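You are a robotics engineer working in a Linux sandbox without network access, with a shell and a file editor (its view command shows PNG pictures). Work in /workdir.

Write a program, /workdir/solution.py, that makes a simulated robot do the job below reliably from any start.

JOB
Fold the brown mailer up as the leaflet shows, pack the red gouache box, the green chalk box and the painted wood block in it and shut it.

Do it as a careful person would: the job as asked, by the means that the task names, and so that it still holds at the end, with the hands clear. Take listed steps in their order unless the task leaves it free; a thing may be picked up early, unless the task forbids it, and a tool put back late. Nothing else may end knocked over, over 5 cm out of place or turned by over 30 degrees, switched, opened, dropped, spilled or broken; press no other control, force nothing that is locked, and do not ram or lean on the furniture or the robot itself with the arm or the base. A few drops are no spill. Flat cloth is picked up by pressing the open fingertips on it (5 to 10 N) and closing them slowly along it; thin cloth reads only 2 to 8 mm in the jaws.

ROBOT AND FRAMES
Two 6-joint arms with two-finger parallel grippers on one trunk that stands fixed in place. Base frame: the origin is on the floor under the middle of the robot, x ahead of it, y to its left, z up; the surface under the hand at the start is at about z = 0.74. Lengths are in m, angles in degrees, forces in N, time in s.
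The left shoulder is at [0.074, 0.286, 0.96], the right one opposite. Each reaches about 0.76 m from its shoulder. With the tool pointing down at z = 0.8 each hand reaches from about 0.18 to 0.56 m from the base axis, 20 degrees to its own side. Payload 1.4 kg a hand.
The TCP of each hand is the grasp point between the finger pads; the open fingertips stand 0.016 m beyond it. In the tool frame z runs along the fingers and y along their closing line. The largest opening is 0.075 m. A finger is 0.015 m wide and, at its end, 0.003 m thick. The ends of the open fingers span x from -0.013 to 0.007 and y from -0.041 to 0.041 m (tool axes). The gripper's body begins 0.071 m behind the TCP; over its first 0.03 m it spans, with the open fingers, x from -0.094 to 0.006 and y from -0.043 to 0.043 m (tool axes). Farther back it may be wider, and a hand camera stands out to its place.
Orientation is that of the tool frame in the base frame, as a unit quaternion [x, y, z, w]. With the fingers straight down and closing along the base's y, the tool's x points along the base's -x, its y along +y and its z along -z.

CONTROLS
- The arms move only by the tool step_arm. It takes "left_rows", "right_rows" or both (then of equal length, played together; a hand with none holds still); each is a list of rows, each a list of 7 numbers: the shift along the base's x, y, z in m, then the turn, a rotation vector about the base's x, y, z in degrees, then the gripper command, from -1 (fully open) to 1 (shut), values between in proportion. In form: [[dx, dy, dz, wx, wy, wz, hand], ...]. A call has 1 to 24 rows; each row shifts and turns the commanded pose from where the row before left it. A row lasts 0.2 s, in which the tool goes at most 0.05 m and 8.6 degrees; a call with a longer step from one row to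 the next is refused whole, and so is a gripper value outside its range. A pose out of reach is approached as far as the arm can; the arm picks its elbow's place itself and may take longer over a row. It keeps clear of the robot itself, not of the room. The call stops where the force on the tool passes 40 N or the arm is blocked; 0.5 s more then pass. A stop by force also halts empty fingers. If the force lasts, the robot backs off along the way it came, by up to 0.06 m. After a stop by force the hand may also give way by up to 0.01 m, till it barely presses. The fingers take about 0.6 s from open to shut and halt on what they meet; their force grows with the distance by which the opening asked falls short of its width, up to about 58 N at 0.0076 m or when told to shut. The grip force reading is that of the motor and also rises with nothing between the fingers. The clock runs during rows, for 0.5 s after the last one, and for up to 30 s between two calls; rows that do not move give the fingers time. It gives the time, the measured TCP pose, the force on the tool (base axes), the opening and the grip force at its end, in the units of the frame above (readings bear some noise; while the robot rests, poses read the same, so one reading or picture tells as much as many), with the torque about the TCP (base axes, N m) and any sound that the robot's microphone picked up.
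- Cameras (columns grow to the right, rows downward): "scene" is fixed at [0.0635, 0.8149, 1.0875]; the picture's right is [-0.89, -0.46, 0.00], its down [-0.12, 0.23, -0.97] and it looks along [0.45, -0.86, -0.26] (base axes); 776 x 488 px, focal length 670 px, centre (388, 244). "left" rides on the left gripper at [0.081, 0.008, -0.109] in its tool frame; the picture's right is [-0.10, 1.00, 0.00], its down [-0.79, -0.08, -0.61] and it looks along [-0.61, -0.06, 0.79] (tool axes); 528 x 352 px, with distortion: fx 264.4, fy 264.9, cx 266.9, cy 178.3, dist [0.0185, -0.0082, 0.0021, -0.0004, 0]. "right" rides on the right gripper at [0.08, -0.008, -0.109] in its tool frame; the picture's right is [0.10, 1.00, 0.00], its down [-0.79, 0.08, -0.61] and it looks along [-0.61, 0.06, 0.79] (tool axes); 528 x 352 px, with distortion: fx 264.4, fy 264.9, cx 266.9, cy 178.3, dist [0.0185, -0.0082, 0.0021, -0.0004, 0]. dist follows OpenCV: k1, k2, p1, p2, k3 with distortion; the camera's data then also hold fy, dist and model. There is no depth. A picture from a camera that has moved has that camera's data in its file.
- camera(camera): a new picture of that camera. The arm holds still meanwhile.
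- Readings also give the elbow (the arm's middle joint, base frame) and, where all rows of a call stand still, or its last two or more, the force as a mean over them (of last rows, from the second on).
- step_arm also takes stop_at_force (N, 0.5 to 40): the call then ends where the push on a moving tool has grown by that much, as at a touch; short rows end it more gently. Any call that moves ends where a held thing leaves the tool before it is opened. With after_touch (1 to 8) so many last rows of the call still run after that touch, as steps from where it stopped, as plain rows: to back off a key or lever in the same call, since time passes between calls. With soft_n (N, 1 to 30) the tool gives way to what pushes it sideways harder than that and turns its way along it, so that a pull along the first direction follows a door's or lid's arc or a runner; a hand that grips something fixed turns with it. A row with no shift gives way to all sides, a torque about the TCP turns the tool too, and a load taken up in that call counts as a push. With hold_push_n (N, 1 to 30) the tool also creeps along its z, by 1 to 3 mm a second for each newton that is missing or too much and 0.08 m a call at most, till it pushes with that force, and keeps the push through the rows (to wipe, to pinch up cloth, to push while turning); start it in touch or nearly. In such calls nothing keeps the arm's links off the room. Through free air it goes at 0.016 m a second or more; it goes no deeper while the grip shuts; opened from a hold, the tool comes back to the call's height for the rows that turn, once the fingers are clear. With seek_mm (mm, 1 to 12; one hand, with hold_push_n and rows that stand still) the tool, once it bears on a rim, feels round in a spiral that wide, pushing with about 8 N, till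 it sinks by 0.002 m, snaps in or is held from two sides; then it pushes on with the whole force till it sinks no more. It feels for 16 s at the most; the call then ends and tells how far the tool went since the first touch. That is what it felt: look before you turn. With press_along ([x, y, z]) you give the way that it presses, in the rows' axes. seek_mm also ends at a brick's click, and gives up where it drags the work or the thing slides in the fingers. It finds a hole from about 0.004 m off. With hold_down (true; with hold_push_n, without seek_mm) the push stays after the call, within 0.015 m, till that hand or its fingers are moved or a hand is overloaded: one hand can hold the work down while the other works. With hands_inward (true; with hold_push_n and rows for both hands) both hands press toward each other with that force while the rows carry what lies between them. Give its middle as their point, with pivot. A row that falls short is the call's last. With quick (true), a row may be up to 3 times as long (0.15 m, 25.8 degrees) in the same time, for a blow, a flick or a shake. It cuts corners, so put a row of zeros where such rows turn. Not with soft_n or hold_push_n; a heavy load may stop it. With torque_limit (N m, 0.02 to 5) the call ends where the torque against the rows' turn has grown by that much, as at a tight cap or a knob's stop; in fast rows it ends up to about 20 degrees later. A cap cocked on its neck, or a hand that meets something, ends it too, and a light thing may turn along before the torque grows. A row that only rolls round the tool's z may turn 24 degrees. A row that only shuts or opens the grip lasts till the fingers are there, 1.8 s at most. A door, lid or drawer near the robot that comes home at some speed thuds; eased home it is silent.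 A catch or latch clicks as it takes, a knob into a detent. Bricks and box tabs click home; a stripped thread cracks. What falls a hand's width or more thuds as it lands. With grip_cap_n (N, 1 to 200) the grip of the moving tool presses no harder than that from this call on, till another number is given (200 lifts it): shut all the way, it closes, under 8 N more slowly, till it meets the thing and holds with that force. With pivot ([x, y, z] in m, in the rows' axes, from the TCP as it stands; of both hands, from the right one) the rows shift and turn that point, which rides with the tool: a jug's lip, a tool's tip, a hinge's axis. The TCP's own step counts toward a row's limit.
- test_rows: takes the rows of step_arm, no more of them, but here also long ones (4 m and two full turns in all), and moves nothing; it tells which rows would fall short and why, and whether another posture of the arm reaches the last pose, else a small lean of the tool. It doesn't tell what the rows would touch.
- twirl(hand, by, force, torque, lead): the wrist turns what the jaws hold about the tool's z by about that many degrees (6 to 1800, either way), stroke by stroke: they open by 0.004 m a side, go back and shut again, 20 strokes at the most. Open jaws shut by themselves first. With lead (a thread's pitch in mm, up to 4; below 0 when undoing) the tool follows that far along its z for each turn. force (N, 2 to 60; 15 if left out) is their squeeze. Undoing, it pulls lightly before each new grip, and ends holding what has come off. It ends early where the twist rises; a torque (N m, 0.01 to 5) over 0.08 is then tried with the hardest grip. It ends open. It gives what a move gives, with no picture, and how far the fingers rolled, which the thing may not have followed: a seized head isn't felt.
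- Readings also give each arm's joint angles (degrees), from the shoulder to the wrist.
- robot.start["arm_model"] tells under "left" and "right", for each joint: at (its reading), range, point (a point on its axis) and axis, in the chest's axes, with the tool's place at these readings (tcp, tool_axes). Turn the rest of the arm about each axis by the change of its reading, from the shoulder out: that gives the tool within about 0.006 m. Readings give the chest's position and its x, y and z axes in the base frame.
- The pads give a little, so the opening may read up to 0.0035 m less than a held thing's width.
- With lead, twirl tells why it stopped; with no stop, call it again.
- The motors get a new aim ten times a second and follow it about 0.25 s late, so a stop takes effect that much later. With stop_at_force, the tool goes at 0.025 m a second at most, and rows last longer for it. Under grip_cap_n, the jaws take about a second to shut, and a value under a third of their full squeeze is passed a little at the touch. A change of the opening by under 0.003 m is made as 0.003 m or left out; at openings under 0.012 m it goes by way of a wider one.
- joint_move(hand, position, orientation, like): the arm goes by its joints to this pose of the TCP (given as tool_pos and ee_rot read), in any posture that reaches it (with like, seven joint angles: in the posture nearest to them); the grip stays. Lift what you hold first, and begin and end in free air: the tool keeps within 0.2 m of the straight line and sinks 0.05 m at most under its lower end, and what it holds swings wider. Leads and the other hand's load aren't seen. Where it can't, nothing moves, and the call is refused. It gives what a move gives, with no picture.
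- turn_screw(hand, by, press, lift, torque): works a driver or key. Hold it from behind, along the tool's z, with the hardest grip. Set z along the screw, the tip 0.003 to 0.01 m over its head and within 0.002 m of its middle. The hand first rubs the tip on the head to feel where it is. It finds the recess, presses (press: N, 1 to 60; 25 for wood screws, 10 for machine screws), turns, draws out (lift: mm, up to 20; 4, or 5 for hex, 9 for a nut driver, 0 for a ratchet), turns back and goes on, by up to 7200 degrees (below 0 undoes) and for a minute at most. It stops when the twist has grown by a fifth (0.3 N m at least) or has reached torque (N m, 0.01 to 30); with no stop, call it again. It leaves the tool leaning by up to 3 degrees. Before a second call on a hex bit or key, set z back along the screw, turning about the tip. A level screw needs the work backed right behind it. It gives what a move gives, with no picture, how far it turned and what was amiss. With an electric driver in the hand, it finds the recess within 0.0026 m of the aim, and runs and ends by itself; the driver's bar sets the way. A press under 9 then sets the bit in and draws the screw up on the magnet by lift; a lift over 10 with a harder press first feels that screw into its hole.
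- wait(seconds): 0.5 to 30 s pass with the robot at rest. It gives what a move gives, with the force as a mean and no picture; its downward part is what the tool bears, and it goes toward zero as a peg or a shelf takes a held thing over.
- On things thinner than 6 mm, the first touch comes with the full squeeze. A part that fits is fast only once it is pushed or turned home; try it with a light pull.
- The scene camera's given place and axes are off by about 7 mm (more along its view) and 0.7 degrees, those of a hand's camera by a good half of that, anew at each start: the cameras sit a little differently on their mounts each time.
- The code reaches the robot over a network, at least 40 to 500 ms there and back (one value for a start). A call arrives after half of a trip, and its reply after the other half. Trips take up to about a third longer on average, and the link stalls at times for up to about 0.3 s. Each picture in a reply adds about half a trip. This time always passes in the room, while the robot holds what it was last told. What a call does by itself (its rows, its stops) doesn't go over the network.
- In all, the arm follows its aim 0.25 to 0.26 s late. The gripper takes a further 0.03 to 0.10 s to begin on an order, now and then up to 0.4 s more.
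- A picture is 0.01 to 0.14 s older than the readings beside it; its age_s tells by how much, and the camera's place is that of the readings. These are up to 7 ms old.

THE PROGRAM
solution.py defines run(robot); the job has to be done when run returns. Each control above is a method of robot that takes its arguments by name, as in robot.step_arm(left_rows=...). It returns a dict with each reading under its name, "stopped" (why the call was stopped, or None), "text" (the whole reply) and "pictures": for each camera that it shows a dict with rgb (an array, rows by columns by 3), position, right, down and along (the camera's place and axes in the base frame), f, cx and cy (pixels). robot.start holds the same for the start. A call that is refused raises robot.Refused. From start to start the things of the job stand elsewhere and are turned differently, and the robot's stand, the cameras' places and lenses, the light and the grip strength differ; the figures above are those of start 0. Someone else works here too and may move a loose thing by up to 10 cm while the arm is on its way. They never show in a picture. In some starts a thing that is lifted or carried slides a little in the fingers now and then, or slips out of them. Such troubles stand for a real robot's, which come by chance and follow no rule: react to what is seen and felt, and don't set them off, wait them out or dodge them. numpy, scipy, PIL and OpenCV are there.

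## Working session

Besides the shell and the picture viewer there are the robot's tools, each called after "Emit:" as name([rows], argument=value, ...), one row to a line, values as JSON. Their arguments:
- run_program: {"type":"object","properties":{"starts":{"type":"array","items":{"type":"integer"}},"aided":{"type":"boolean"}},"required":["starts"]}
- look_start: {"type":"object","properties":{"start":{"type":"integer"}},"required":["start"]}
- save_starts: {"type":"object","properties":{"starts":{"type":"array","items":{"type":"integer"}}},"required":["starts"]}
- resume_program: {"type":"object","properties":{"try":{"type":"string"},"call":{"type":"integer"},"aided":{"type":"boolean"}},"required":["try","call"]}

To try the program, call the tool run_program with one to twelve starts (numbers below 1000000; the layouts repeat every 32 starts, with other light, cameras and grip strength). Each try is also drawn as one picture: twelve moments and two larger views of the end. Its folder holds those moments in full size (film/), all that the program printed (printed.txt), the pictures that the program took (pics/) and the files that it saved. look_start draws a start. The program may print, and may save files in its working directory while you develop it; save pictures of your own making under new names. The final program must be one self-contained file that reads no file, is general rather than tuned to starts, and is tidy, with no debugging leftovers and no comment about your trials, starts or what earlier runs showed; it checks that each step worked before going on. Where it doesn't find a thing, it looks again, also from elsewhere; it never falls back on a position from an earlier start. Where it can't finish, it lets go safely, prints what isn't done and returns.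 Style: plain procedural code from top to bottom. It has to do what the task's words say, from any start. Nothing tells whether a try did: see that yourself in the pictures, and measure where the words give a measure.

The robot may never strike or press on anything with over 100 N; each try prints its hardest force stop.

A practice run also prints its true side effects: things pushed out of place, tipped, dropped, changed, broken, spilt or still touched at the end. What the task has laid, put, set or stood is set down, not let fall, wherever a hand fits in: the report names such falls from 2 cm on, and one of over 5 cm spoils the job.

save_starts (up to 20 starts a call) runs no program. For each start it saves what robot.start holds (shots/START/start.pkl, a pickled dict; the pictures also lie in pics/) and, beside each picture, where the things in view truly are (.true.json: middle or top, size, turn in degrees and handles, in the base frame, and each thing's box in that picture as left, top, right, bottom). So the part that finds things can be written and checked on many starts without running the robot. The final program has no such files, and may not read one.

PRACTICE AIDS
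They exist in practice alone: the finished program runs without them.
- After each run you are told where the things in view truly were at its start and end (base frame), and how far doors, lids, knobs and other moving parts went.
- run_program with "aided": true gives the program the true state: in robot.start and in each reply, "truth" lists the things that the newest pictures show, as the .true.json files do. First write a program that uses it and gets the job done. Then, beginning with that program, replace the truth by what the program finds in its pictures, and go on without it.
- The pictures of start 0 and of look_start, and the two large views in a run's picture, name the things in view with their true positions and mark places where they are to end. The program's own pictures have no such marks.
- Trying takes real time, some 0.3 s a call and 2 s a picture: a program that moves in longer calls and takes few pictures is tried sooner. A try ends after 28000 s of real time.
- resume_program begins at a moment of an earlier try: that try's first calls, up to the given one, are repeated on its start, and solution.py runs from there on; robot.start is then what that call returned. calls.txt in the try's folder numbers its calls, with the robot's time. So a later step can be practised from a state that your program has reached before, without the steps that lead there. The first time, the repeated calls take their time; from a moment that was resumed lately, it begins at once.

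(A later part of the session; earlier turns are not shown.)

```bash
cd /workdir && ls && wc -l *.py
```

```text
__pycache__
acts.py
avg.py
cal1.py
cal10.py
cal2.py
cal3.py
cal4.py
cal5.py
cal6.py
cal7.py
cal8.py
cal9.py
cal_obs.pkl
clr.py
col.py
dev.py
devrun.py
dry.py
env.py
fing.py
fing2.py
fit0.py
g1.py
g2.py
geo.py
guard.py
k1.py
kin0.py
lag.py
last
loc.py
motion.py
pics
plot.py
rect.py
runs
sheet.py
shots
sim.py
solution.py
start0
states
steps.py
t1.py
t1b.py
t2.py
t3.py
t4.py
t5.py
t6.py
v
vision.py
    62 acts.py
    22 avg.py
    37 cal1.py
    15 cal10.py
    31 cal2.py
    34 cal3.py
    18 cal4.py
    13 cal5.py
    22 cal6.py
    31 cal7.py
     8 cal8.py
    59 cal9.py
    33 clr.py
    11 col.py
   144 dev.py
   119 devrun.py
     9 dry.py
    16 env.py
    18 fing.py
    41 fing2.py
    46 fit0.py
    14 g1.py
    45 g2.py
    18 geo.py
    17 guard.py
    14 k1.py
    15 kin0.py
    12 lag.py
    49 loc.py
   224 motion.py
     9 plot.py
    19 rect.py
    12 sheet.py
   230 sim.py
    13 solution.py
   395 steps.py
     7 t1.py
     3 t1b.py
     6 t2.py
     9 t3.py
    13 t4.py
    16 t5.py
     7 t6.py
   286 vision.py
  2222 total
```

```bash
cd /workdir && cat steps.py
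```

```text
from vision import *


def place(hand, ahead, out, up):
    """Point given from the middle of the base panel: away from the robot, towards the hand's side, above the table."""
    x, y, yaw = state[hand].get('box', state['box'])
    return np.array([x, y, TABLE]) + rot_z(wrap(yaw, 90)) @ [ahead, hand * out, up]


def tool_axes(hand, lean, pitch=0, spin=0):
    """The body leans out to the hand's side by lean and back to the robot by pitch; spin turns the camera inwards."""
    return rot_x(-hand * lean) @ rot_y(-pitch) @ rot_z(hand * spin) @ DOWN


def key(hand, ahead, out, up, lean, pitch=0, spin=0, gap=0, finger=0, push=(0, 0, 0), contact=(0, 0, 0), **pace):
    """finger 1: the point is the tip of the outer finger, -1: of the inner one. push: ahead, out, up."""
    rot = rot_z(wrap(state[hand].get('box', state['box'])[2], 90)) @ tool_axes(hand, lean, pitch, spin)
    at = place(hand, ahead, out, up) - finger * hand * max(gap, 0) / 2 * rot[:, 1]
    return dict(at=at, rot=rot, gap=gap, push=place(hand, *push) - place(hand, 0, 0, 0), contact=contact, **pace)


def rise(hand, up=150):
    at = state[hand]['aim']['at']
    return [dict(push=np.zeros(3), at=at + [0, 0, 6]), dict(at=[at[0], at[1], max(TABLE + up, at[2] + 6)])]


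def look_with_both(x, y, out, up, lean, pitch, spin, gap=OPEN):
    move_both({hand: [dict(at=[x, y + hand * out, TABLE + up], rot=tool_axes(hand, lean, pitch, spin), gap=gap)] for hand in HANDS})
    return [take_picture(hand) for hand in HANDS]


def survey():
    """Finds the blank and calibrates both arms on its outline."""
    best = {hand: (0, None, None) for hand in HANDS}
    for view in [(340, 40, 190, 200, 0, 0, -50), (380, 40, 260, 190, 0, 0, -85), (310, 40, 150, 200, 0, 0, 0)]:
        for picture in look_with_both(*view):
            score, pose = search_blank(picture)
            if score > best[picture['hand']][0]:
                best[picture['hand']] = score, picture, pose
        if min(score for score, *_ in best.values()) > 0.5:
            break
    if min(score for score, *_ in best.values()) < 0.35:
        raise Trouble('the flat mailer was not found')
    views = [best[hand][1:] for hand in HANDS]
    pose = views[0][1]
    middle = pose[:2] + rot_z(pose[2])[:2, 1] * 60
    x, y = np.clip(middle[0], 370, 420), np.clip(middle[1], -30, 90)
    for ahead, *view in [(-30, 120, 130, 35, 0, 0, 40), (20, 150, 130, 10, -5, -70, 0), (-40, 110, 110, 15, 15, -25, 20),
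                         (10, 110, 110, 45, -10, 20, 60), (-30, 110, 60, 40, 5, -10, 0), (30, 170, 70, 5, 20, -80, 0),
                         (20, 130, 170, 20, 10, -45, 75), (-20, 190, 60, 0, 0, -20, 30), (-10, 150, 90, 15, -5, -40, 0)]:
        views += [(picture, None) for picture in look_with_both(x + ahead, y, *view)]
    wide = look_with_both(330, 40, 190, 200, 0, 0, 60)
    x, errors = calibrate(views, pose)
    state['box'] = x[:3]
    for hand in HANDS:
        arm = state[hand]
        arm['aim']['at'], arm['aim']['rot'] = true_tip(hand, arm['joints'])
    state['dev'] = views, wide, x, errors
    state['free'] = table_seen([picture for picture, _ in views] + wide) | (footprint(state['box']) > 0)


def room_ahead():
    """How far the table is free in front of the robot."""
    blocked = cv2.morphologyEx(np.uint8(~state['free']), cv2.MORPH_OPEN, np.ones((15, 15))) > 0
    x, y, _ = np.moveaxis(map_points(), -1, 0)
    return x[blocked & (x > 560) & (abs(y - 20) < 170)].min(initial=800)


def look_at_blank(guess):
    middle = guess[:2] + rot_z(guess[2])[:2, 1] * 60
    pictures = look_with_both(np.clip(middle[0] - 50, 310, 400), np.clip(middle[1], -30, 90), 130, 190, 5, 0, -20, 0)
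    pose, _, agreeing = fit_mailer(pictures, guess, {}, reaches=(30, 20, 12, 6, 3), doubt=(40, 40, 15))
    if agreeing < 150:
        pose, _, agreeing = fit_mailer(pictures, max(map(search_blank, pictures), key=lambda match: match[0])[1], {})
    if agreeing < 100:
        raise Trouble('the flat mailer was lost from sight')
    state['box'] = pose
    state['agree'] = agreeing


def on_blank(pose, points):
    return np.asarray(points) @ rot_z(pose[2])[:2, :2].T + pose[:2]


def drag_blank(poses):
    """Two fingertips press on the blank, far apart, and take it through these poses."""
    spots = np.array([(side * u, v) for side in (1, -1) for u, v in [(113, -90), (113, 90), (108, 185), (125, 0), (200, 0)]])
    tracks = np.array([on_blank(pose, spots) for pose in poses])
    apart = tracks[:, :, None] - tracks[:, None]
    cost = {hand: (np.maximum(240 - tracks[..., 0], 0) + np.maximum(np.hypot(tracks[..., 0] - 60, tracks[..., 1] - 300 * hand) - 510, 0)).max(0) for hand in HANDS}
    merit = np.minimum(apart[..., 1].min(0), 260) - 4 * (cost[1][:, None] + cost[-1])
    chosen = dict(zip(HANDS, np.unravel_index(merit.argmax(), merit.shape)))

    print(spots[chosen[1]], spots[chosen[-1]])
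    def touch(hand, i, up, force=0, pull=(0, 0), **pace):
        x, y = tracks[i, chosen[hand]]
        rot = tool_axes(hand, np.clip(22 - hand * y / 12, 0, 25), np.clip((x - 330) / 8, 0, 25), np.clip(x - 340, -70, 0))
        return dict(at=[x, y, TABLE + up], rot=rot, gap=0, push=[*pull, -force], **pace)

    def pulling(hand, i):
        way = tracks[i, chosen[hand]] - tracks[i - 1, chosen[hand]]
        return touch(hand, i, CARD, 5, friction[hand] * way / (np.linalg.norm(way) + 0.3) + extra[hand])

    move_both({hand: [touch(hand, 0, 70), touch(hand, 0, 25), touch(hand, 0, 12, rows=2), touch(hand, 0, CARD, step=3), touch(hand, 0, CARD, 5, rows=3)] for hand in HANDS})
    note('press', 2)
    friction, extra = {hand: 2.5 for hand in HANDS}, {hand: np.zeros(2) for hand in HANDS}
    for part in np.array_split(np.arange(1, len(poses)), 3) + [[-1, -1]]:
        move_both({hand: [pulling(hand, i) for i in part] for hand in HANDS})
        note('drag', 2)
        for hand in HANDS:
            extra[hand] = np.clip(extra[hand] + 0.12 * (state[hand]['aim']['at'] - read_tip(hand)[0])[:2], -3, 3)
    move_both({hand: [touch(hand, -1, CARD, 3, rows=2), touch(hand, -1, 10), touch(hand, -1, 70)] for hand in HANDS})


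def turn_blank():
    """Lays the blank crosswise, with the lid before one hand and the front wall before the other."""
    far = room_ahead() - 15
    state['lid_hand'] = hand = 1 if cos(state['box'][2]) > 0 else -1
    goal = np.array([np.clip(far - 245, 355, 400), 20 - 70 * hand, 90 - 90 * hand])
    corners = np.vstack(CORNERS)[:, :2]
    print('far', far, 'goal', goal)
    for _ in range(6):
        pose = state['box']
        change = np.r_[goal[:2] - pose[:2], wrap(goal[2] - pose[2])]
        if abs(change[2]) < 4 and np.hypot(*change[:2]) < 15:
            return
        change /= np.ceil(max(abs(change[2]) / 50, np.hypot(*change[:2]) / 130))
        poses = pose + np.outer(np.linspace(0, 1, 4 + int(max(abs(change[2]) / 3, np.hypot(*change[:2]) / 8))), change)
        for later in poses[1:]:
            later[0] -= max(0, on_blank(later, corners)[:, 0].max() - max(far, on_blank(pose, corners)[:, 0].max()))
        drag_blank(poses)
        look_at_blank(poses[-1])
        note('seen')
        print('   wanted', poses[-1], 'got', state['box'], state['agree'])
    raise Trouble('the flat mailer would not turn')


def hold(hand, ahead, out, lean, pitch=0, spin=0, force=15, over=110):
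    k = lambda up, **more: key(hand, ahead, out, up, lean, pitch, spin, **more)
    return [k(over), k(25), k(12, rows=2), k(CARD, step=3), k(CARD, push=(0, 0, -force), rows=3)]


def lift_edge(hand, ahead, hinge, length, pitch=0, tops=(45, 65)):
    """Presses a finger's pad against the edge of a flat flap and takes it up, so that it stays off the table."""
    edge = hinge + length
    k = lambda out, up, lean=8, **more: key(hand, ahead, out, up + 6 * sin(pitch), lean, pitch, gap=60, finger=1, **more)
    arc = lambda a, f=8, **more: k(hinge + length * cos(a), length * sin(a), 8 - min(a, 24), push=(0, -f * cos(a), -f * sin(a) / 2), **more)
    for top in tops:
        move(hand, k(edge + 16, 45), k(edge + 16, 20), k(edge + 16, 7, rows=2), k(edge + 16, 0, step=3), k(edge + 16, 0, push=(0, 0, -2)),
             k(edge, 0, push=(0, -3, -2), step=3), k(edge, 0, push=(0, -8, -4), rows=4))
        move(hand, arc(1, rows=2), arc(14, rows=4), arc(28, rows=4), *[arc(a) for a in range(32, top + 1, 4)])
        note('top', hand)
        move(hand, arc(top, 0, rows=2), k(edge + 16, 50, rows=4))
    note('set', hand)


def settle(hand, times=2):
    """Leans harder until the fingertips have got to where they are meant to be."""
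    for _ in range(times):
        aim = state[hand]['aim']
        move(hand, dict(push=aim['push'] + np.clip((aim['at'] - read_tip(hand)[0]) * [0.3, 0.3, 0.5], -4, 4), rows=2))


def on_wall(hand, angle, lean, reach=52, **more):
    """Shut fingertips on the outside of the front or back wall as it stands at this angle."""
    return key(hand, 20, 56.5 + reach * cos(angle) + 3 * sin(angle), 1.5 + reach * sin(angle) - 3 * cos(angle), lean, **more)


def overfold_wall(hand, first, lean, holder_away, angle=157):
    """Folds a wall far past upright, as it springs back by about two fifths. The holding hand makes room on the way."""
    pushing = lambda a: on_wall(hand, a, lean, push=np.interp(a, [30, 140], [0, 4]) * np.array([0, -sin(a), cos(a)]))
    move(hand, *map(pushing, np.linspace(first, 142, 12)))
    note('142', hand)
    move(-hand, *holder_away)
    move(hand, *map(pushing, np.linspace(146, angle, 6)))
    settle(hand, 1)
    note('over', hand)
    pause(9)
    note('dwelt', hand)
    move(hand, *[on_wall(hand, a, lean) for a in np.linspace(angle, 70, 9)[1:]])


def pinch_flap(hand, ahead, hinge, pitch):
    along = lambda reach, gap, **more: key(hand, ahead, hinge + reach * cos(42), 1.5 + reach * sin(42), 48, pitch, gap=gap, **more)
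    move(hand, along(105, 70), along(48, 70, step=12), along(44, 0, rows=6), dict(rows=4), grip_cap_n=25)


def back_wall(hand):
    move(hand, *hold(hand, 10, 10, 42))
    lift_edge(-hand, 25, 56.5, 68.5)
    move(hand, *rise(hand, 60), key(hand, 0, 330, 90, 10))
    move(-hand, key(-hand, 0, 130, 100, 20), *hold(-hand, -20, -165, 38, over=80))
    lift_edge(hand, 0, 235.3, 63.7)
    move(-hand, *rise(-hand, 40), *hold(-hand, 0, 25, 55, force=18, over=70))
    note('hold', -hand)
    pinch_flap(hand, 0, 235.3, 20)
    note('pinch', hand)

    def holding_tuck(back, slope, gap=0, beyond=0, pull=2):
        out, up = 56.5 + 178.8 * cos(back) + (44 + beyond) * cos(slope), 1.5 + 178.8 * sin(back) + (44 + beyond) * sin(slope)
        return key(hand, 0, out, up, 90 - slope, 20, gap=gap, push=(0, pull * cos(back), pull * sin(back)))

    move(hand, *[holding_tuck(*shape) for shape in np.linspace((0, 42), (85, 72), 17)[1:]])
    note('up', hand)
    pause(2)
    move(hand, *[holding_tuck(*shape, pull=1) for shape in np.linspace((85, 72), (45, 52), 7)[1:]],
         dict(holding_tuck(45, 52, 40, pull=0), rows=4), holding_tuck(45, 52, 40, 45, 0))
    note('let go', hand)
    move(hand, key(hand, 10, 320, 150, 35), key(hand, 10, 300, 25, 35), key(hand, 10, 200, 15, 35), on_wall(hand, 35, 35, step=12))
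    note('under', hand)
    overfold_wall(hand, 45, 40, [key(-hand, 0, 25, CARD + 3, 55, rows=3), key(-hand, 0, 120, 60, 55), key(-hand, 0, 230, 120, 45)])
    move(hand, key(hand, 10, 190, 60, 40))
    note('free', hand)
    move(-hand, key(-hand, 0, 120, 125, 60), key(-hand, 0, 20, 125, 65), key(-hand, 0, -66, 125, 65, step=12), key(-hand, 0, 60, 125, 60), key(-hand, 20, 200, 100, 20))
    note('set', -hand)


def front_wall(hand):
    move(-hand, key(-hand, 0, 190, 270, 25, 35), key(-hand, 0, 0, 275, 10, 38), key(-hand, 0, -25, 200, 0, 30), key(-hand, -20, -20, 40, 0, 30), *hold(-hand, -20, 20, 0, 30, over=30))
    note('hold', -hand)
    move(hand, key(hand, 20, 145, 25, 45), key(hand, 20, 140, 8, 45), on_wall(hand, 10, 45, 58, rows=2))
    overfold_wall(hand, 25, 48, rise(-hand, 110))
    move(hand, key(hand, 10, 130, 110, 30), key(hand, 0, 330, 150, 20))
    note('free', hand)


def turn_box(hand, x=400, y=0):
    """Takes the front wall and turns the box so that the lid is at the far side."""
    grip = lambda up, gap, out=-58, **more: key(hand, -35, out, up, 0, 20, gap=gap, **more)
    move(hand, grip(110, 0, -20), grip(110, 70, -52), grip(42, 70, -52), grip(42, 0, -56, rows=5), dict(rows=4))
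    note('grip', hand)
    first, aim = state['box'], state[hand]['aim']
    change = np.r_[[x, y] - first[:2], wrap(-90 - first[2])]
    middle = np.r_[first[:2], 0]
    move(hand, *[dict(at=middle + np.r_[t * change[:2], 0] + rot_z(t * change[2]) @ (aim['at'] - middle), rot=rot_z(t * change[2]) @ aim['rot'])
                 for t in np.linspace(0, 1, 21)[1:]])
    state['box'] = first + change
    note('turned', hand)
    move(hand, dict(gap=40, rows=4), *rise(hand, 130))
    note('free', hand)


def let_go(hand, gap=40, back=70):
    aim = state[hand]['aim']
    return [dict(gap=gap, push=np.zeros(3), rows=3), dict(at=aim['at'] - back * aim['rot'][:, 2])]


def aside(hand):
    return key(hand, -35, 200, 120, 20, 25)


def hold_base(hand):
    return [key(hand, -30, 52, 105, 10, 30, -25), *hold(hand, 3, 52, 10, 30, -25, over=60)]


def release_base(hand):
    return [key(hand, 3, 52, 10, 10, 30, -25, rows=2), key(hand, 0, 52, 60, 10, 30, -25), key(hand, -30, 60, 105, 10, 30, -25)]


def on_ear(end, angle, wall, up, reach=38):
    """A point just outside the ear of the back wall (end 1) or of the front wall (end -1): ahead, out, up."""
    inward = reach * sin(angle) - 4 * cos(angle)
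    return end * (56.5 + up * cos(wall) - inward * sin(wall)), 87.4 + reach * cos(angle) + 4 * sin(angle), 1.5 + up * sin(wall) + inward * cos(wall)


def back_ear(hand):
    def sweeping(a):
        tip = on_ear(1, a, np.interp(a, [90, 168], [86, 60]), 30, np.interp(a, [70, 120], [30, 35]))
        return key(hand, *tip, np.interp(a, [70, 130], [62, 46]), np.interp(a, [20, 120], [-13, 35]), np.interp(a, [60, 130], [0, 35]))

    move(hand, key(hand, 20, 220, 80, 50, 10), key(hand, 95, 190, 35, 62, -10), key(hand, 95, 121, 30, 62, -10, step=15))
    for part in np.split(np.linspace(0, 168, 21), 3):
        move(hand, *map(sweeping, part))
        note('sweep', hand)
    settle(hand, 1)
    pause(3)
    note('dwelt', hand)
    move(hand, *map(sweeping, (150, 130, 110, 90)), key(hand, 5, 150, 55, 50, 25, 10))
    note('free', hand)


def erect_back(hand):
    on_wing = lambda ahead, out=115, **more: key(hand, ahead, out, 112, 58, 12, **more)
    move(hand, key(hand, 40, 230, 110, 50, 10), on_wing(150, 190), on_wing(150), on_wing(60, step=10), dict(rows=3))
    note('erect', hand)
    move(hand, on_wing(100, step=8), on_wing(100, 200), aside(hand))
    note('free', hand)


def front_ear(hand):
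    def far_finger(ahead, out, up, gap, pitch=0, spin=-90, **more):
        return key(hand, ahead, out, up, 47, pitch, spin, gap, finger=1, **more)

    sweeping = lambda a: far_finger(*on_ear(-1, a, 88, 28), np.interp(a, [65, 95], [0, 64]), np.interp(a, [30, 85], [22, 0]), np.interp(a, [55, 85], [-112, -90]))
    move(hand, far_finger(0, 190, 70, 0, 0), far_finger(-65, 165, 35, 0, 5, -100), far_finger(-88, 150, 30, 0, 10, -112), far_finger(-88, 128, 28, 0, 15, -112, step=15),
         *map(sweeping, np.linspace(0, 60, 7)))
    note('sweep', hand)
    move(hand, *map(sweeping, np.linspace(70, 115, 6)))
    note('sweep', hand)
    move(hand, far_finger(-30, 60, 22, 40, rows=3), far_finger(-50, 56, 22, 10, rows=4), dict(rows=12), grip_cap_n=25)
    note('over', hand)
    move(hand, far_finger(-25, 70, 22, 50, rows=4), far_finger(-22, 100, 22, 54, rows=3), far_finger(-22, 150, 70, 54))
    note('free', hand)


def ears(hand):
    move_both({-hand: hold_base(-hand), hand: [key(hand, -20, 190, 120, 30, 20)]})
    note('hold', -hand)
    back_ear(hand)
    front_ear(hand)
    erect_back(hand)
    move(-hand, *release_base(-hand), aside(-hand))


def at_side(hand, up, gap, **more):
    return key(hand, 9, 87.4, up, 0, 37, gap=gap, **more)


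def bearing(hand, top, gap, force=0, ahead=28, out=87.4, lean=0, **more):
    """Fingers astride a side of the box, the edge of the palm at the given height above its front part."""
    return key(hand, ahead, out, top - 55, lean, 47, gap=gap, push=(0, 0, -force), contact=PALM, **more)


def draw_ears_down(hand):
    """Stands both walls upright: the fingers draw the back ear down while the palm bears on the front ear."""
    move(hand, key(hand, -10, 90, 100, 3, 42, gap=50), bearing(hand, 125, 50, ahead=34, lean=3), bearing(hand, 86, 50, ahead=36, lean=3, step=12), bearing(hand, 86, 0, ahead=36, lean=3, rows=3), dict(rows=4), grip_cap_n=6)
    note('pinch', hand)
    move(hand, bearing(hand, 69, 0, 3, lean=3, rows=5), bearing(hand, 66, 0, 14, lean=3, rows=4))
    note('stroke', hand)


def grip_side(hand):
    move(hand, key(hand, -20, 87.3, 105, 0, 37, gap=40), at_side(hand, 65, 40), at_side(hand, 22, 40, step=15), at_side(hand, 22, 0, rows=3), dict(rows=4),
         at_side(hand, 22, 0, push=(0, 0, -14), rows=3), grip_cap_n=30)
    note('grip', hand)


def astride(hand, outer, inner, ahead=0, pitch=32, **more):
    """outer, inner: the tips of the two fingers at a side wall, as out and up."""
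    (out, up), (across, higher) = np.add(outer, inner) / 2, np.subtract(inner, outer)
    return key(hand, ahead, out, up, np.degrees(np.arctan2(higher, -across)), pitch, gap=np.hypot(across, higher), **more)


def scoop_side(hand):
    scooping = lambda angle: key(hand, -10, 90.7 + 108 * cos(angle), 1.5 + 108 * sin(angle), 48, 15 + angle / 6, gap=np.clip(angle - 35, 0, 52), finger=-1)
    move(hand, key(hand, -10, 275, 45, 48, 15), key(hand, -10, 270, 25, 48, 15, rows=4), key(hand, -10, 250, 12, 48, 15, rows=3), dict(scooping(6), step=12),
         *map(scooping, range(10, 86, 5)), astride(hand, (99, 58), (62, 102), rows=3))
    note('in', hand)


def iron_side(hand):
    ironing = lambda out, up, lean=72, gap=0, **more: key(hand, 0, out, up, lean, 20, gap=gap, finger=1, **more)
    move(hand, ironing(94, 70, 60, 60, rows=3), ironing(90, 80, 72, 65, rows=3), ironing(76, 88, 72, 65, rows=2))
    note('crest', hand)
    move(hand, ironing(56, 84, 72, 65, rows=3), ironing(48, 75, 72, 65, push=(0, -2, -5), rows=3))
    note('5', hand)
    move(hand, ironing(44, 70, 72, 65, push=(0, -2, -14), rows=4), dict(rows=14))
    note('14', hand)
    move(hand, ironing(50, 80, 72, 65, rows=4), ironing(110, 95, 72, 65, rows=3), ironing(190, 80, 55, 55))
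    note('free', hand)


def roll_side(hand):
    move(hand, astride(hand, (99, 52), (48, 86), 5, 35, rows=3), astride(hand, (98, 48), (46, 62), 10, 38, rows=3), astride(hand, (97, 42), (50, 46), 15, 42, rows=3))
    note('rolled', hand)


def press_crest(hand):
    move(hand, astride(hand, (94, 32), (66, 32), 22, 47, rows=3), bearing(hand, 82, 18, out=84, rows=3), dict(rows=2), grip_cap_n=25)
    note('18', hand)
    move(hand, bearing(hand, 76, 18, 5, out=84, rows=3), bearing(hand, 75, 18, 20, out=84, rows=4))
    note('20N', hand)
    move(hand, bearing(hand, 73, 44, 22, out=84, rows=4), dict(rows=2))
    note('open', hand)
    move(hand, bearing(hand, 72, 22, 22, out=84, rows=4), dict(rows=2), grip_cap_n=40)
    note('22', hand)
    move(hand, bearing(hand, 72, 0, 22, out=86, rows=4), dict(rows=4))
    note('shut', hand)


def leave_side(hand):
    move(hand, dict(push=np.zeros(3), gap=26, rows=5), key(hand, 5, 87.3, 70, 0, 40, gap=26), key(hand, -25, 87.3, 105, 0, 35, gap=26), aside(hand))
    note('free', hand)


def lift_side(hand):
    move(hand, key(hand, -29, 220, 120, 15, 20, gap=60))
    lift_edge(hand, -29, 165, 72.5, 18, (48, 75))


def look_at_box(loose, out=150):
    x, y, _ = state['box']
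    pictures = look_with_both(x - 70, y, out, 170, 10, 15, -50, 0)
    state['box'], state['folds'], state['agree'] = fit_mailer(pictures, state['box'], state['folds'], loose)
    return pictures
```

```bash
cd /workdir && cat motion.py
```

```text
import re
import numpy as np
from scipy.spatial.transform import Rotation

HANDS = {1: 'left', -1: 'right'}       # a hand is named by the sign of y on its side
TABLE = 740.0
FINGER_TIP = 16.0
OPEN = 75.0
LIMITS = np.array([[-148, 173], [-88, 118], [2, 175], [-88, 88], [2, 178], [-118, 118.0]])
STIFFNESS = np.array([80, 80, 80, 10, 10, 10.0])
FRICTION_LAG = np.array([0.3, 1.45, 1.0, 1.7, 1.5, 1.8])
FLANGE = np.array([[0, 0, 1.0], [0, 1, 0], [-1, 0, 0]])
PALM = np.array([6, 0, -87.0])
DOWN = np.diag([-1.0, 1, -1])
state = {}


def note(tag, hand=None): pass


class Trouble(Exception):
    pass


def sin(angle):
    return np.sin(np.radians(angle))


def cos(angle):
    return np.cos(np.radians(angle))


def rot_x(angle):
    c, s = cos(angle), sin(angle)
    return np.array([[1, 0, 0], [0, c, -s], [0, s, c]])


def rot_y(angle):
    c, s = cos(angle), sin(angle)
    return np.array([[c, 0, s], [0, 1, 0], [-s, 0, c]])


def rot_z(angle):
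    c, s = cos(angle), sin(angle)
    return np.array([[c, -s, 0], [s, c, 0], [0, 0, 1]])


def turn_vector(rot):
    return Rotation.from_matrix(rot).as_rotvec(degrees=True)


def turn_matrix(vector):
    return Rotation.from_rotvec(vector, degrees=True).as_matrix()


def wrap(angle, period=360):
    return (angle + period / 2) % period - period / 2


def forward(hand, q):
    rot = rot_z(-hand * q[0])
    pos = np.array([60, 300 * hand, 960.0]) + rot @ [20, 0, 0]
    rot = rot @ rot_y(q[1])
    pos = pos + rot @ [0, 0, 264]
    rot = rot @ rot_y(q[2] - 90)
    pos = pos + rot @ [245, 0, 60]
    rot = rot @ rot_y(q[3])
    pos = pos + rot @ [74, 0, 0]
    rot = rot @ rot_z(hand * (q[4] - 90)) @ rot_x(-hand * q[5])
    return pos + rot @ [166.3, 0, -44], rot @ FLANGE


def room_in_joints(q):
    return min((q - LIMITS[:, 0]).min(), (LIMITS[:, 1] - q).min())


def inverse(hand, pos, rot):
    wrist = pos - 166.3 * rot[:, 2] - 44 * rot[:, 0] - [60, 300 * hand, 960]
    azimuth = np.degrees(np.arctan2(wrist[1], wrist[0]))
    m = rot_z(-azimuth) @ rot @ FLANGE.T
    pitch, yaw, roll = np.degrees([np.arctan2(-m[2, 0], m[0, 0]), np.arcsin(m[1, 0]), np.arctan2(-m[1, 2], m[1, 1])])
    out, up = np.hypot(wrist[0], wrist[1]) - 20 - 74 * cos(pitch), wrist[2] + 74 * sin(pitch)
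    span, forearm = np.hypot(out, up), np.hypot(245, 60)
    rise = np.arctan2(up, out) + np.arccos(min(1, (264 ** 2 + span ** 2 - forearm ** 2) / (528 * span)))
    dip = np.degrees(np.arctan2(60, 245) - np.arctan2(up - 264 * np.sin(rise), out - 264 * np.cos(rise)))
    rise = np.degrees(rise)
    q = np.array([-hand * azimuth, 90 - rise, dip + rise, pitch - dip, 90 + hand * yaw, -hand * roll])
    return q, min(room_in_joints(q), 264 + forearm - span)


def tip_of(hand, q):
    pos, rot = forward(hand, q)
    return pos + FINGER_TIP * rot[:, 2], rot


def reading(hand, name):
    return np.array(state['reply'][HANDS[hand] + '_' + name])


def read_pose(hand):
    return 1000 * reading(hand, 'tool_pos'), Rotation.from_quat(reading(hand, 'ee_rot')).as_matrix()


def read_joints(hand):
    return inverse(hand, *read_pose(hand))[0]


def true_tip(hand, q):
    at, rot = tip_of(hand, q + state[hand]['offsets'])
    return at + state[hand]['shift'], rot


def read_tip(hand):
    return true_tip(hand, read_joints(hand))


def read_gap(hand):
    return 1000 * float(reading(hand, 'finger_gap'))


def start_from_readings(hand):
    arm = state[hand]
    at, rot = read_tip(hand)
    gap = arm['aim']['gap'] if 'aim' in arm else read_gap(hand)
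    arm.update(command=(*read_pose(hand), gap), joints=read_joints(hand), heading=np.zeros(6))
    arm['aim'] = dict(at=at, rot=rot, gap=gap, push=np.zeros(3), contact=np.zeros(3))


def path(hand, keys):
    points = [state[hand]['aim']]
    for key in keys:
        first = points[-1]
        last = {name: np.asarray(key.get(name, first[name]), float) for name in first}
        turn = turn_vector(last['rot'] @ first['rot'].T)
        rows = int(np.ceil(max(np.linalg.norm(last['at'] - first['at']) / key.get('step', 35), np.linalg.norm(turn) / 7,
                               abs(last['gap'] - first['gap']) / 25, key.get('rows', 1))))
        for t in np.arange(1, rows + 1) / rows:
            point = {name: first[name] + t * (last[name] - first[name]) for name in ('at', 'gap', 'push', 'contact')}
            points.append(dict(point, rot=turn_matrix(t * turn) @ first['rot']))
    return points[1:]


def joints_for(hand, at, rot):
    """Joint angles that put the fingertips at a place. Where a joint's range ends, the tool is tilted a little."""
    sideways = np.cross(at - [60, 300 * hand, 0], [0, 0, 1])
    for tilt in sorted(range(-15, 16), key=abs):
        tilted = turn_matrix(tilt * sideways / np.linalg.norm(sideways)) @ rot
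        q, margin = inverse(hand, at - FINGER_TIP * tilted[:, 2], tilted)
        margin = min(margin, room_in_joints(q - state[hand]['offsets']) - 2)
        if margin > 0:
            state['margin'] = min(state.get('margin', 99), margin - abs(tilt))
            return q
    raise Trouble('a place is out of reach of the %s arm %s %s %s' % (HANDS[hand], at.round(), q.round(), margin))


def command_for(hand, point):
    arm = state[hand]
    q = joints_for(hand, point['at'] - arm['shift'], point['rot'])
    contacts = np.array([at + rot @ point['contact'] for at, rot in (tip_of(hand, q + 0.01 * axis) for axis in np.eye(7, 6))])
    levers = (contacts[:6] - contacts[6]) / np.radians(0.01) / 1000
    q = q - arm['offsets']
    arm['heading'] = np.clip(arm['heading'] + (q - arm['joints']) / 0.25, -1, 1)
    arm['joints'], arm['aim'] = q, point
    lead = FRICTION_LAG * arm['heading'] + np.degrees(levers @ point['push'] / STIFFNESS)
    return forward(hand, np.clip(q + lead, *(LIMITS + [0.3, -0.3]).T))


def rows_through(poses):
    """Rows that take each hand through its commanded poses, and for each row the number of the pose that it heads for."""
    rows, targets = {hand: [] for hand in poses}, []
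    for i in range(1, max(map(len, poses.values()))):
        steps = {}
        for hand, p in poses.items():
            a, b = p[min(i - 1, len(p) - 1)], p[min(i, len(p) - 1)]
            steps[hand] = (b[0] - a[0]) / 1000, turn_vector(b[1] @ a[1].T), np.clip(1 - 2 * b[2] / OPEN, -1, 1)
        parts = int(max(max(np.linalg.norm(shift) / 0.049, np.linalg.norm(turn) / 8.5) for shift, turn, _ in steps.values())) + 1
        targets += [i] * parts
        for hand, (shift, turn, grip) in steps.items():
            rows[hand] += [np.r_[shift / parts, turn / parts, grip].tolist()] * parts
    return rows, targets


def play(poses, options):
    """Gives the number of the pose at which the robot stopped, or None."""
    rows, targets = rows_through(poses)
    for first in range(0, len(targets), 24):
        reply = state['robot'].step_arm(**{HANDS[hand] + '_rows': rows[hand][first:first + 24] for hand in rows}, **options)
        state['reply'] = reply
        if reply['stopped'] or 'out of reach' in reply['text']:
            row = re.search(r'row (\d+)', reply['text'])
            return targets[first + (int(row[1]) - 1 if row else 0)]


def between(first, last, count):
    turn = turn_vector(last[1] @ first[1].T)
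    return [(first[0] + t * (last[0] - first[0]), turn_matrix(t * turn) @ first[1], last[2]) for t in np.linspace(0, 1, count + 1)]


def move_both(keys, **options):
    """After a stop the robot takes its measured poses as commanded ones, so both hands go on from there."""
    poses = {hand: [state[hand]['command']] + [(*command_for(hand, point), point['gap']) for point in path(hand, keys[hand])] for hand in keys}
    for hand in keys:
        state[hand]['command'] = poses[hand][-1]
    for attempt in range(4):
        stop = play(poses, options)
        if stop is None:
            return
        reason = state['reply']['text'].split('\n')[-1]
        note('STOP ' + reason[:70])
        if not state['reply']['stopped'] or (attempt and 'left the tool' not in reason):
            break
        rest = {hand: poses.get(hand, [])[stop:] or [state[hand]['command']] for hand in HANDS}
        poses = {hand: between(read_pose(hand), rest[hand][0], 4) + rest[hand][1:] for hand in HANDS}
    for hand in HANDS:
        start_from_readings(hand)
    raise Trouble('a move was cut short: ' + reason)


def move(hand, *keys, **options):
    move_both({hand: keys}, **options)


def pause(seconds):
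    state['reply'] = state['robot'].wait(seconds=seconds)
```

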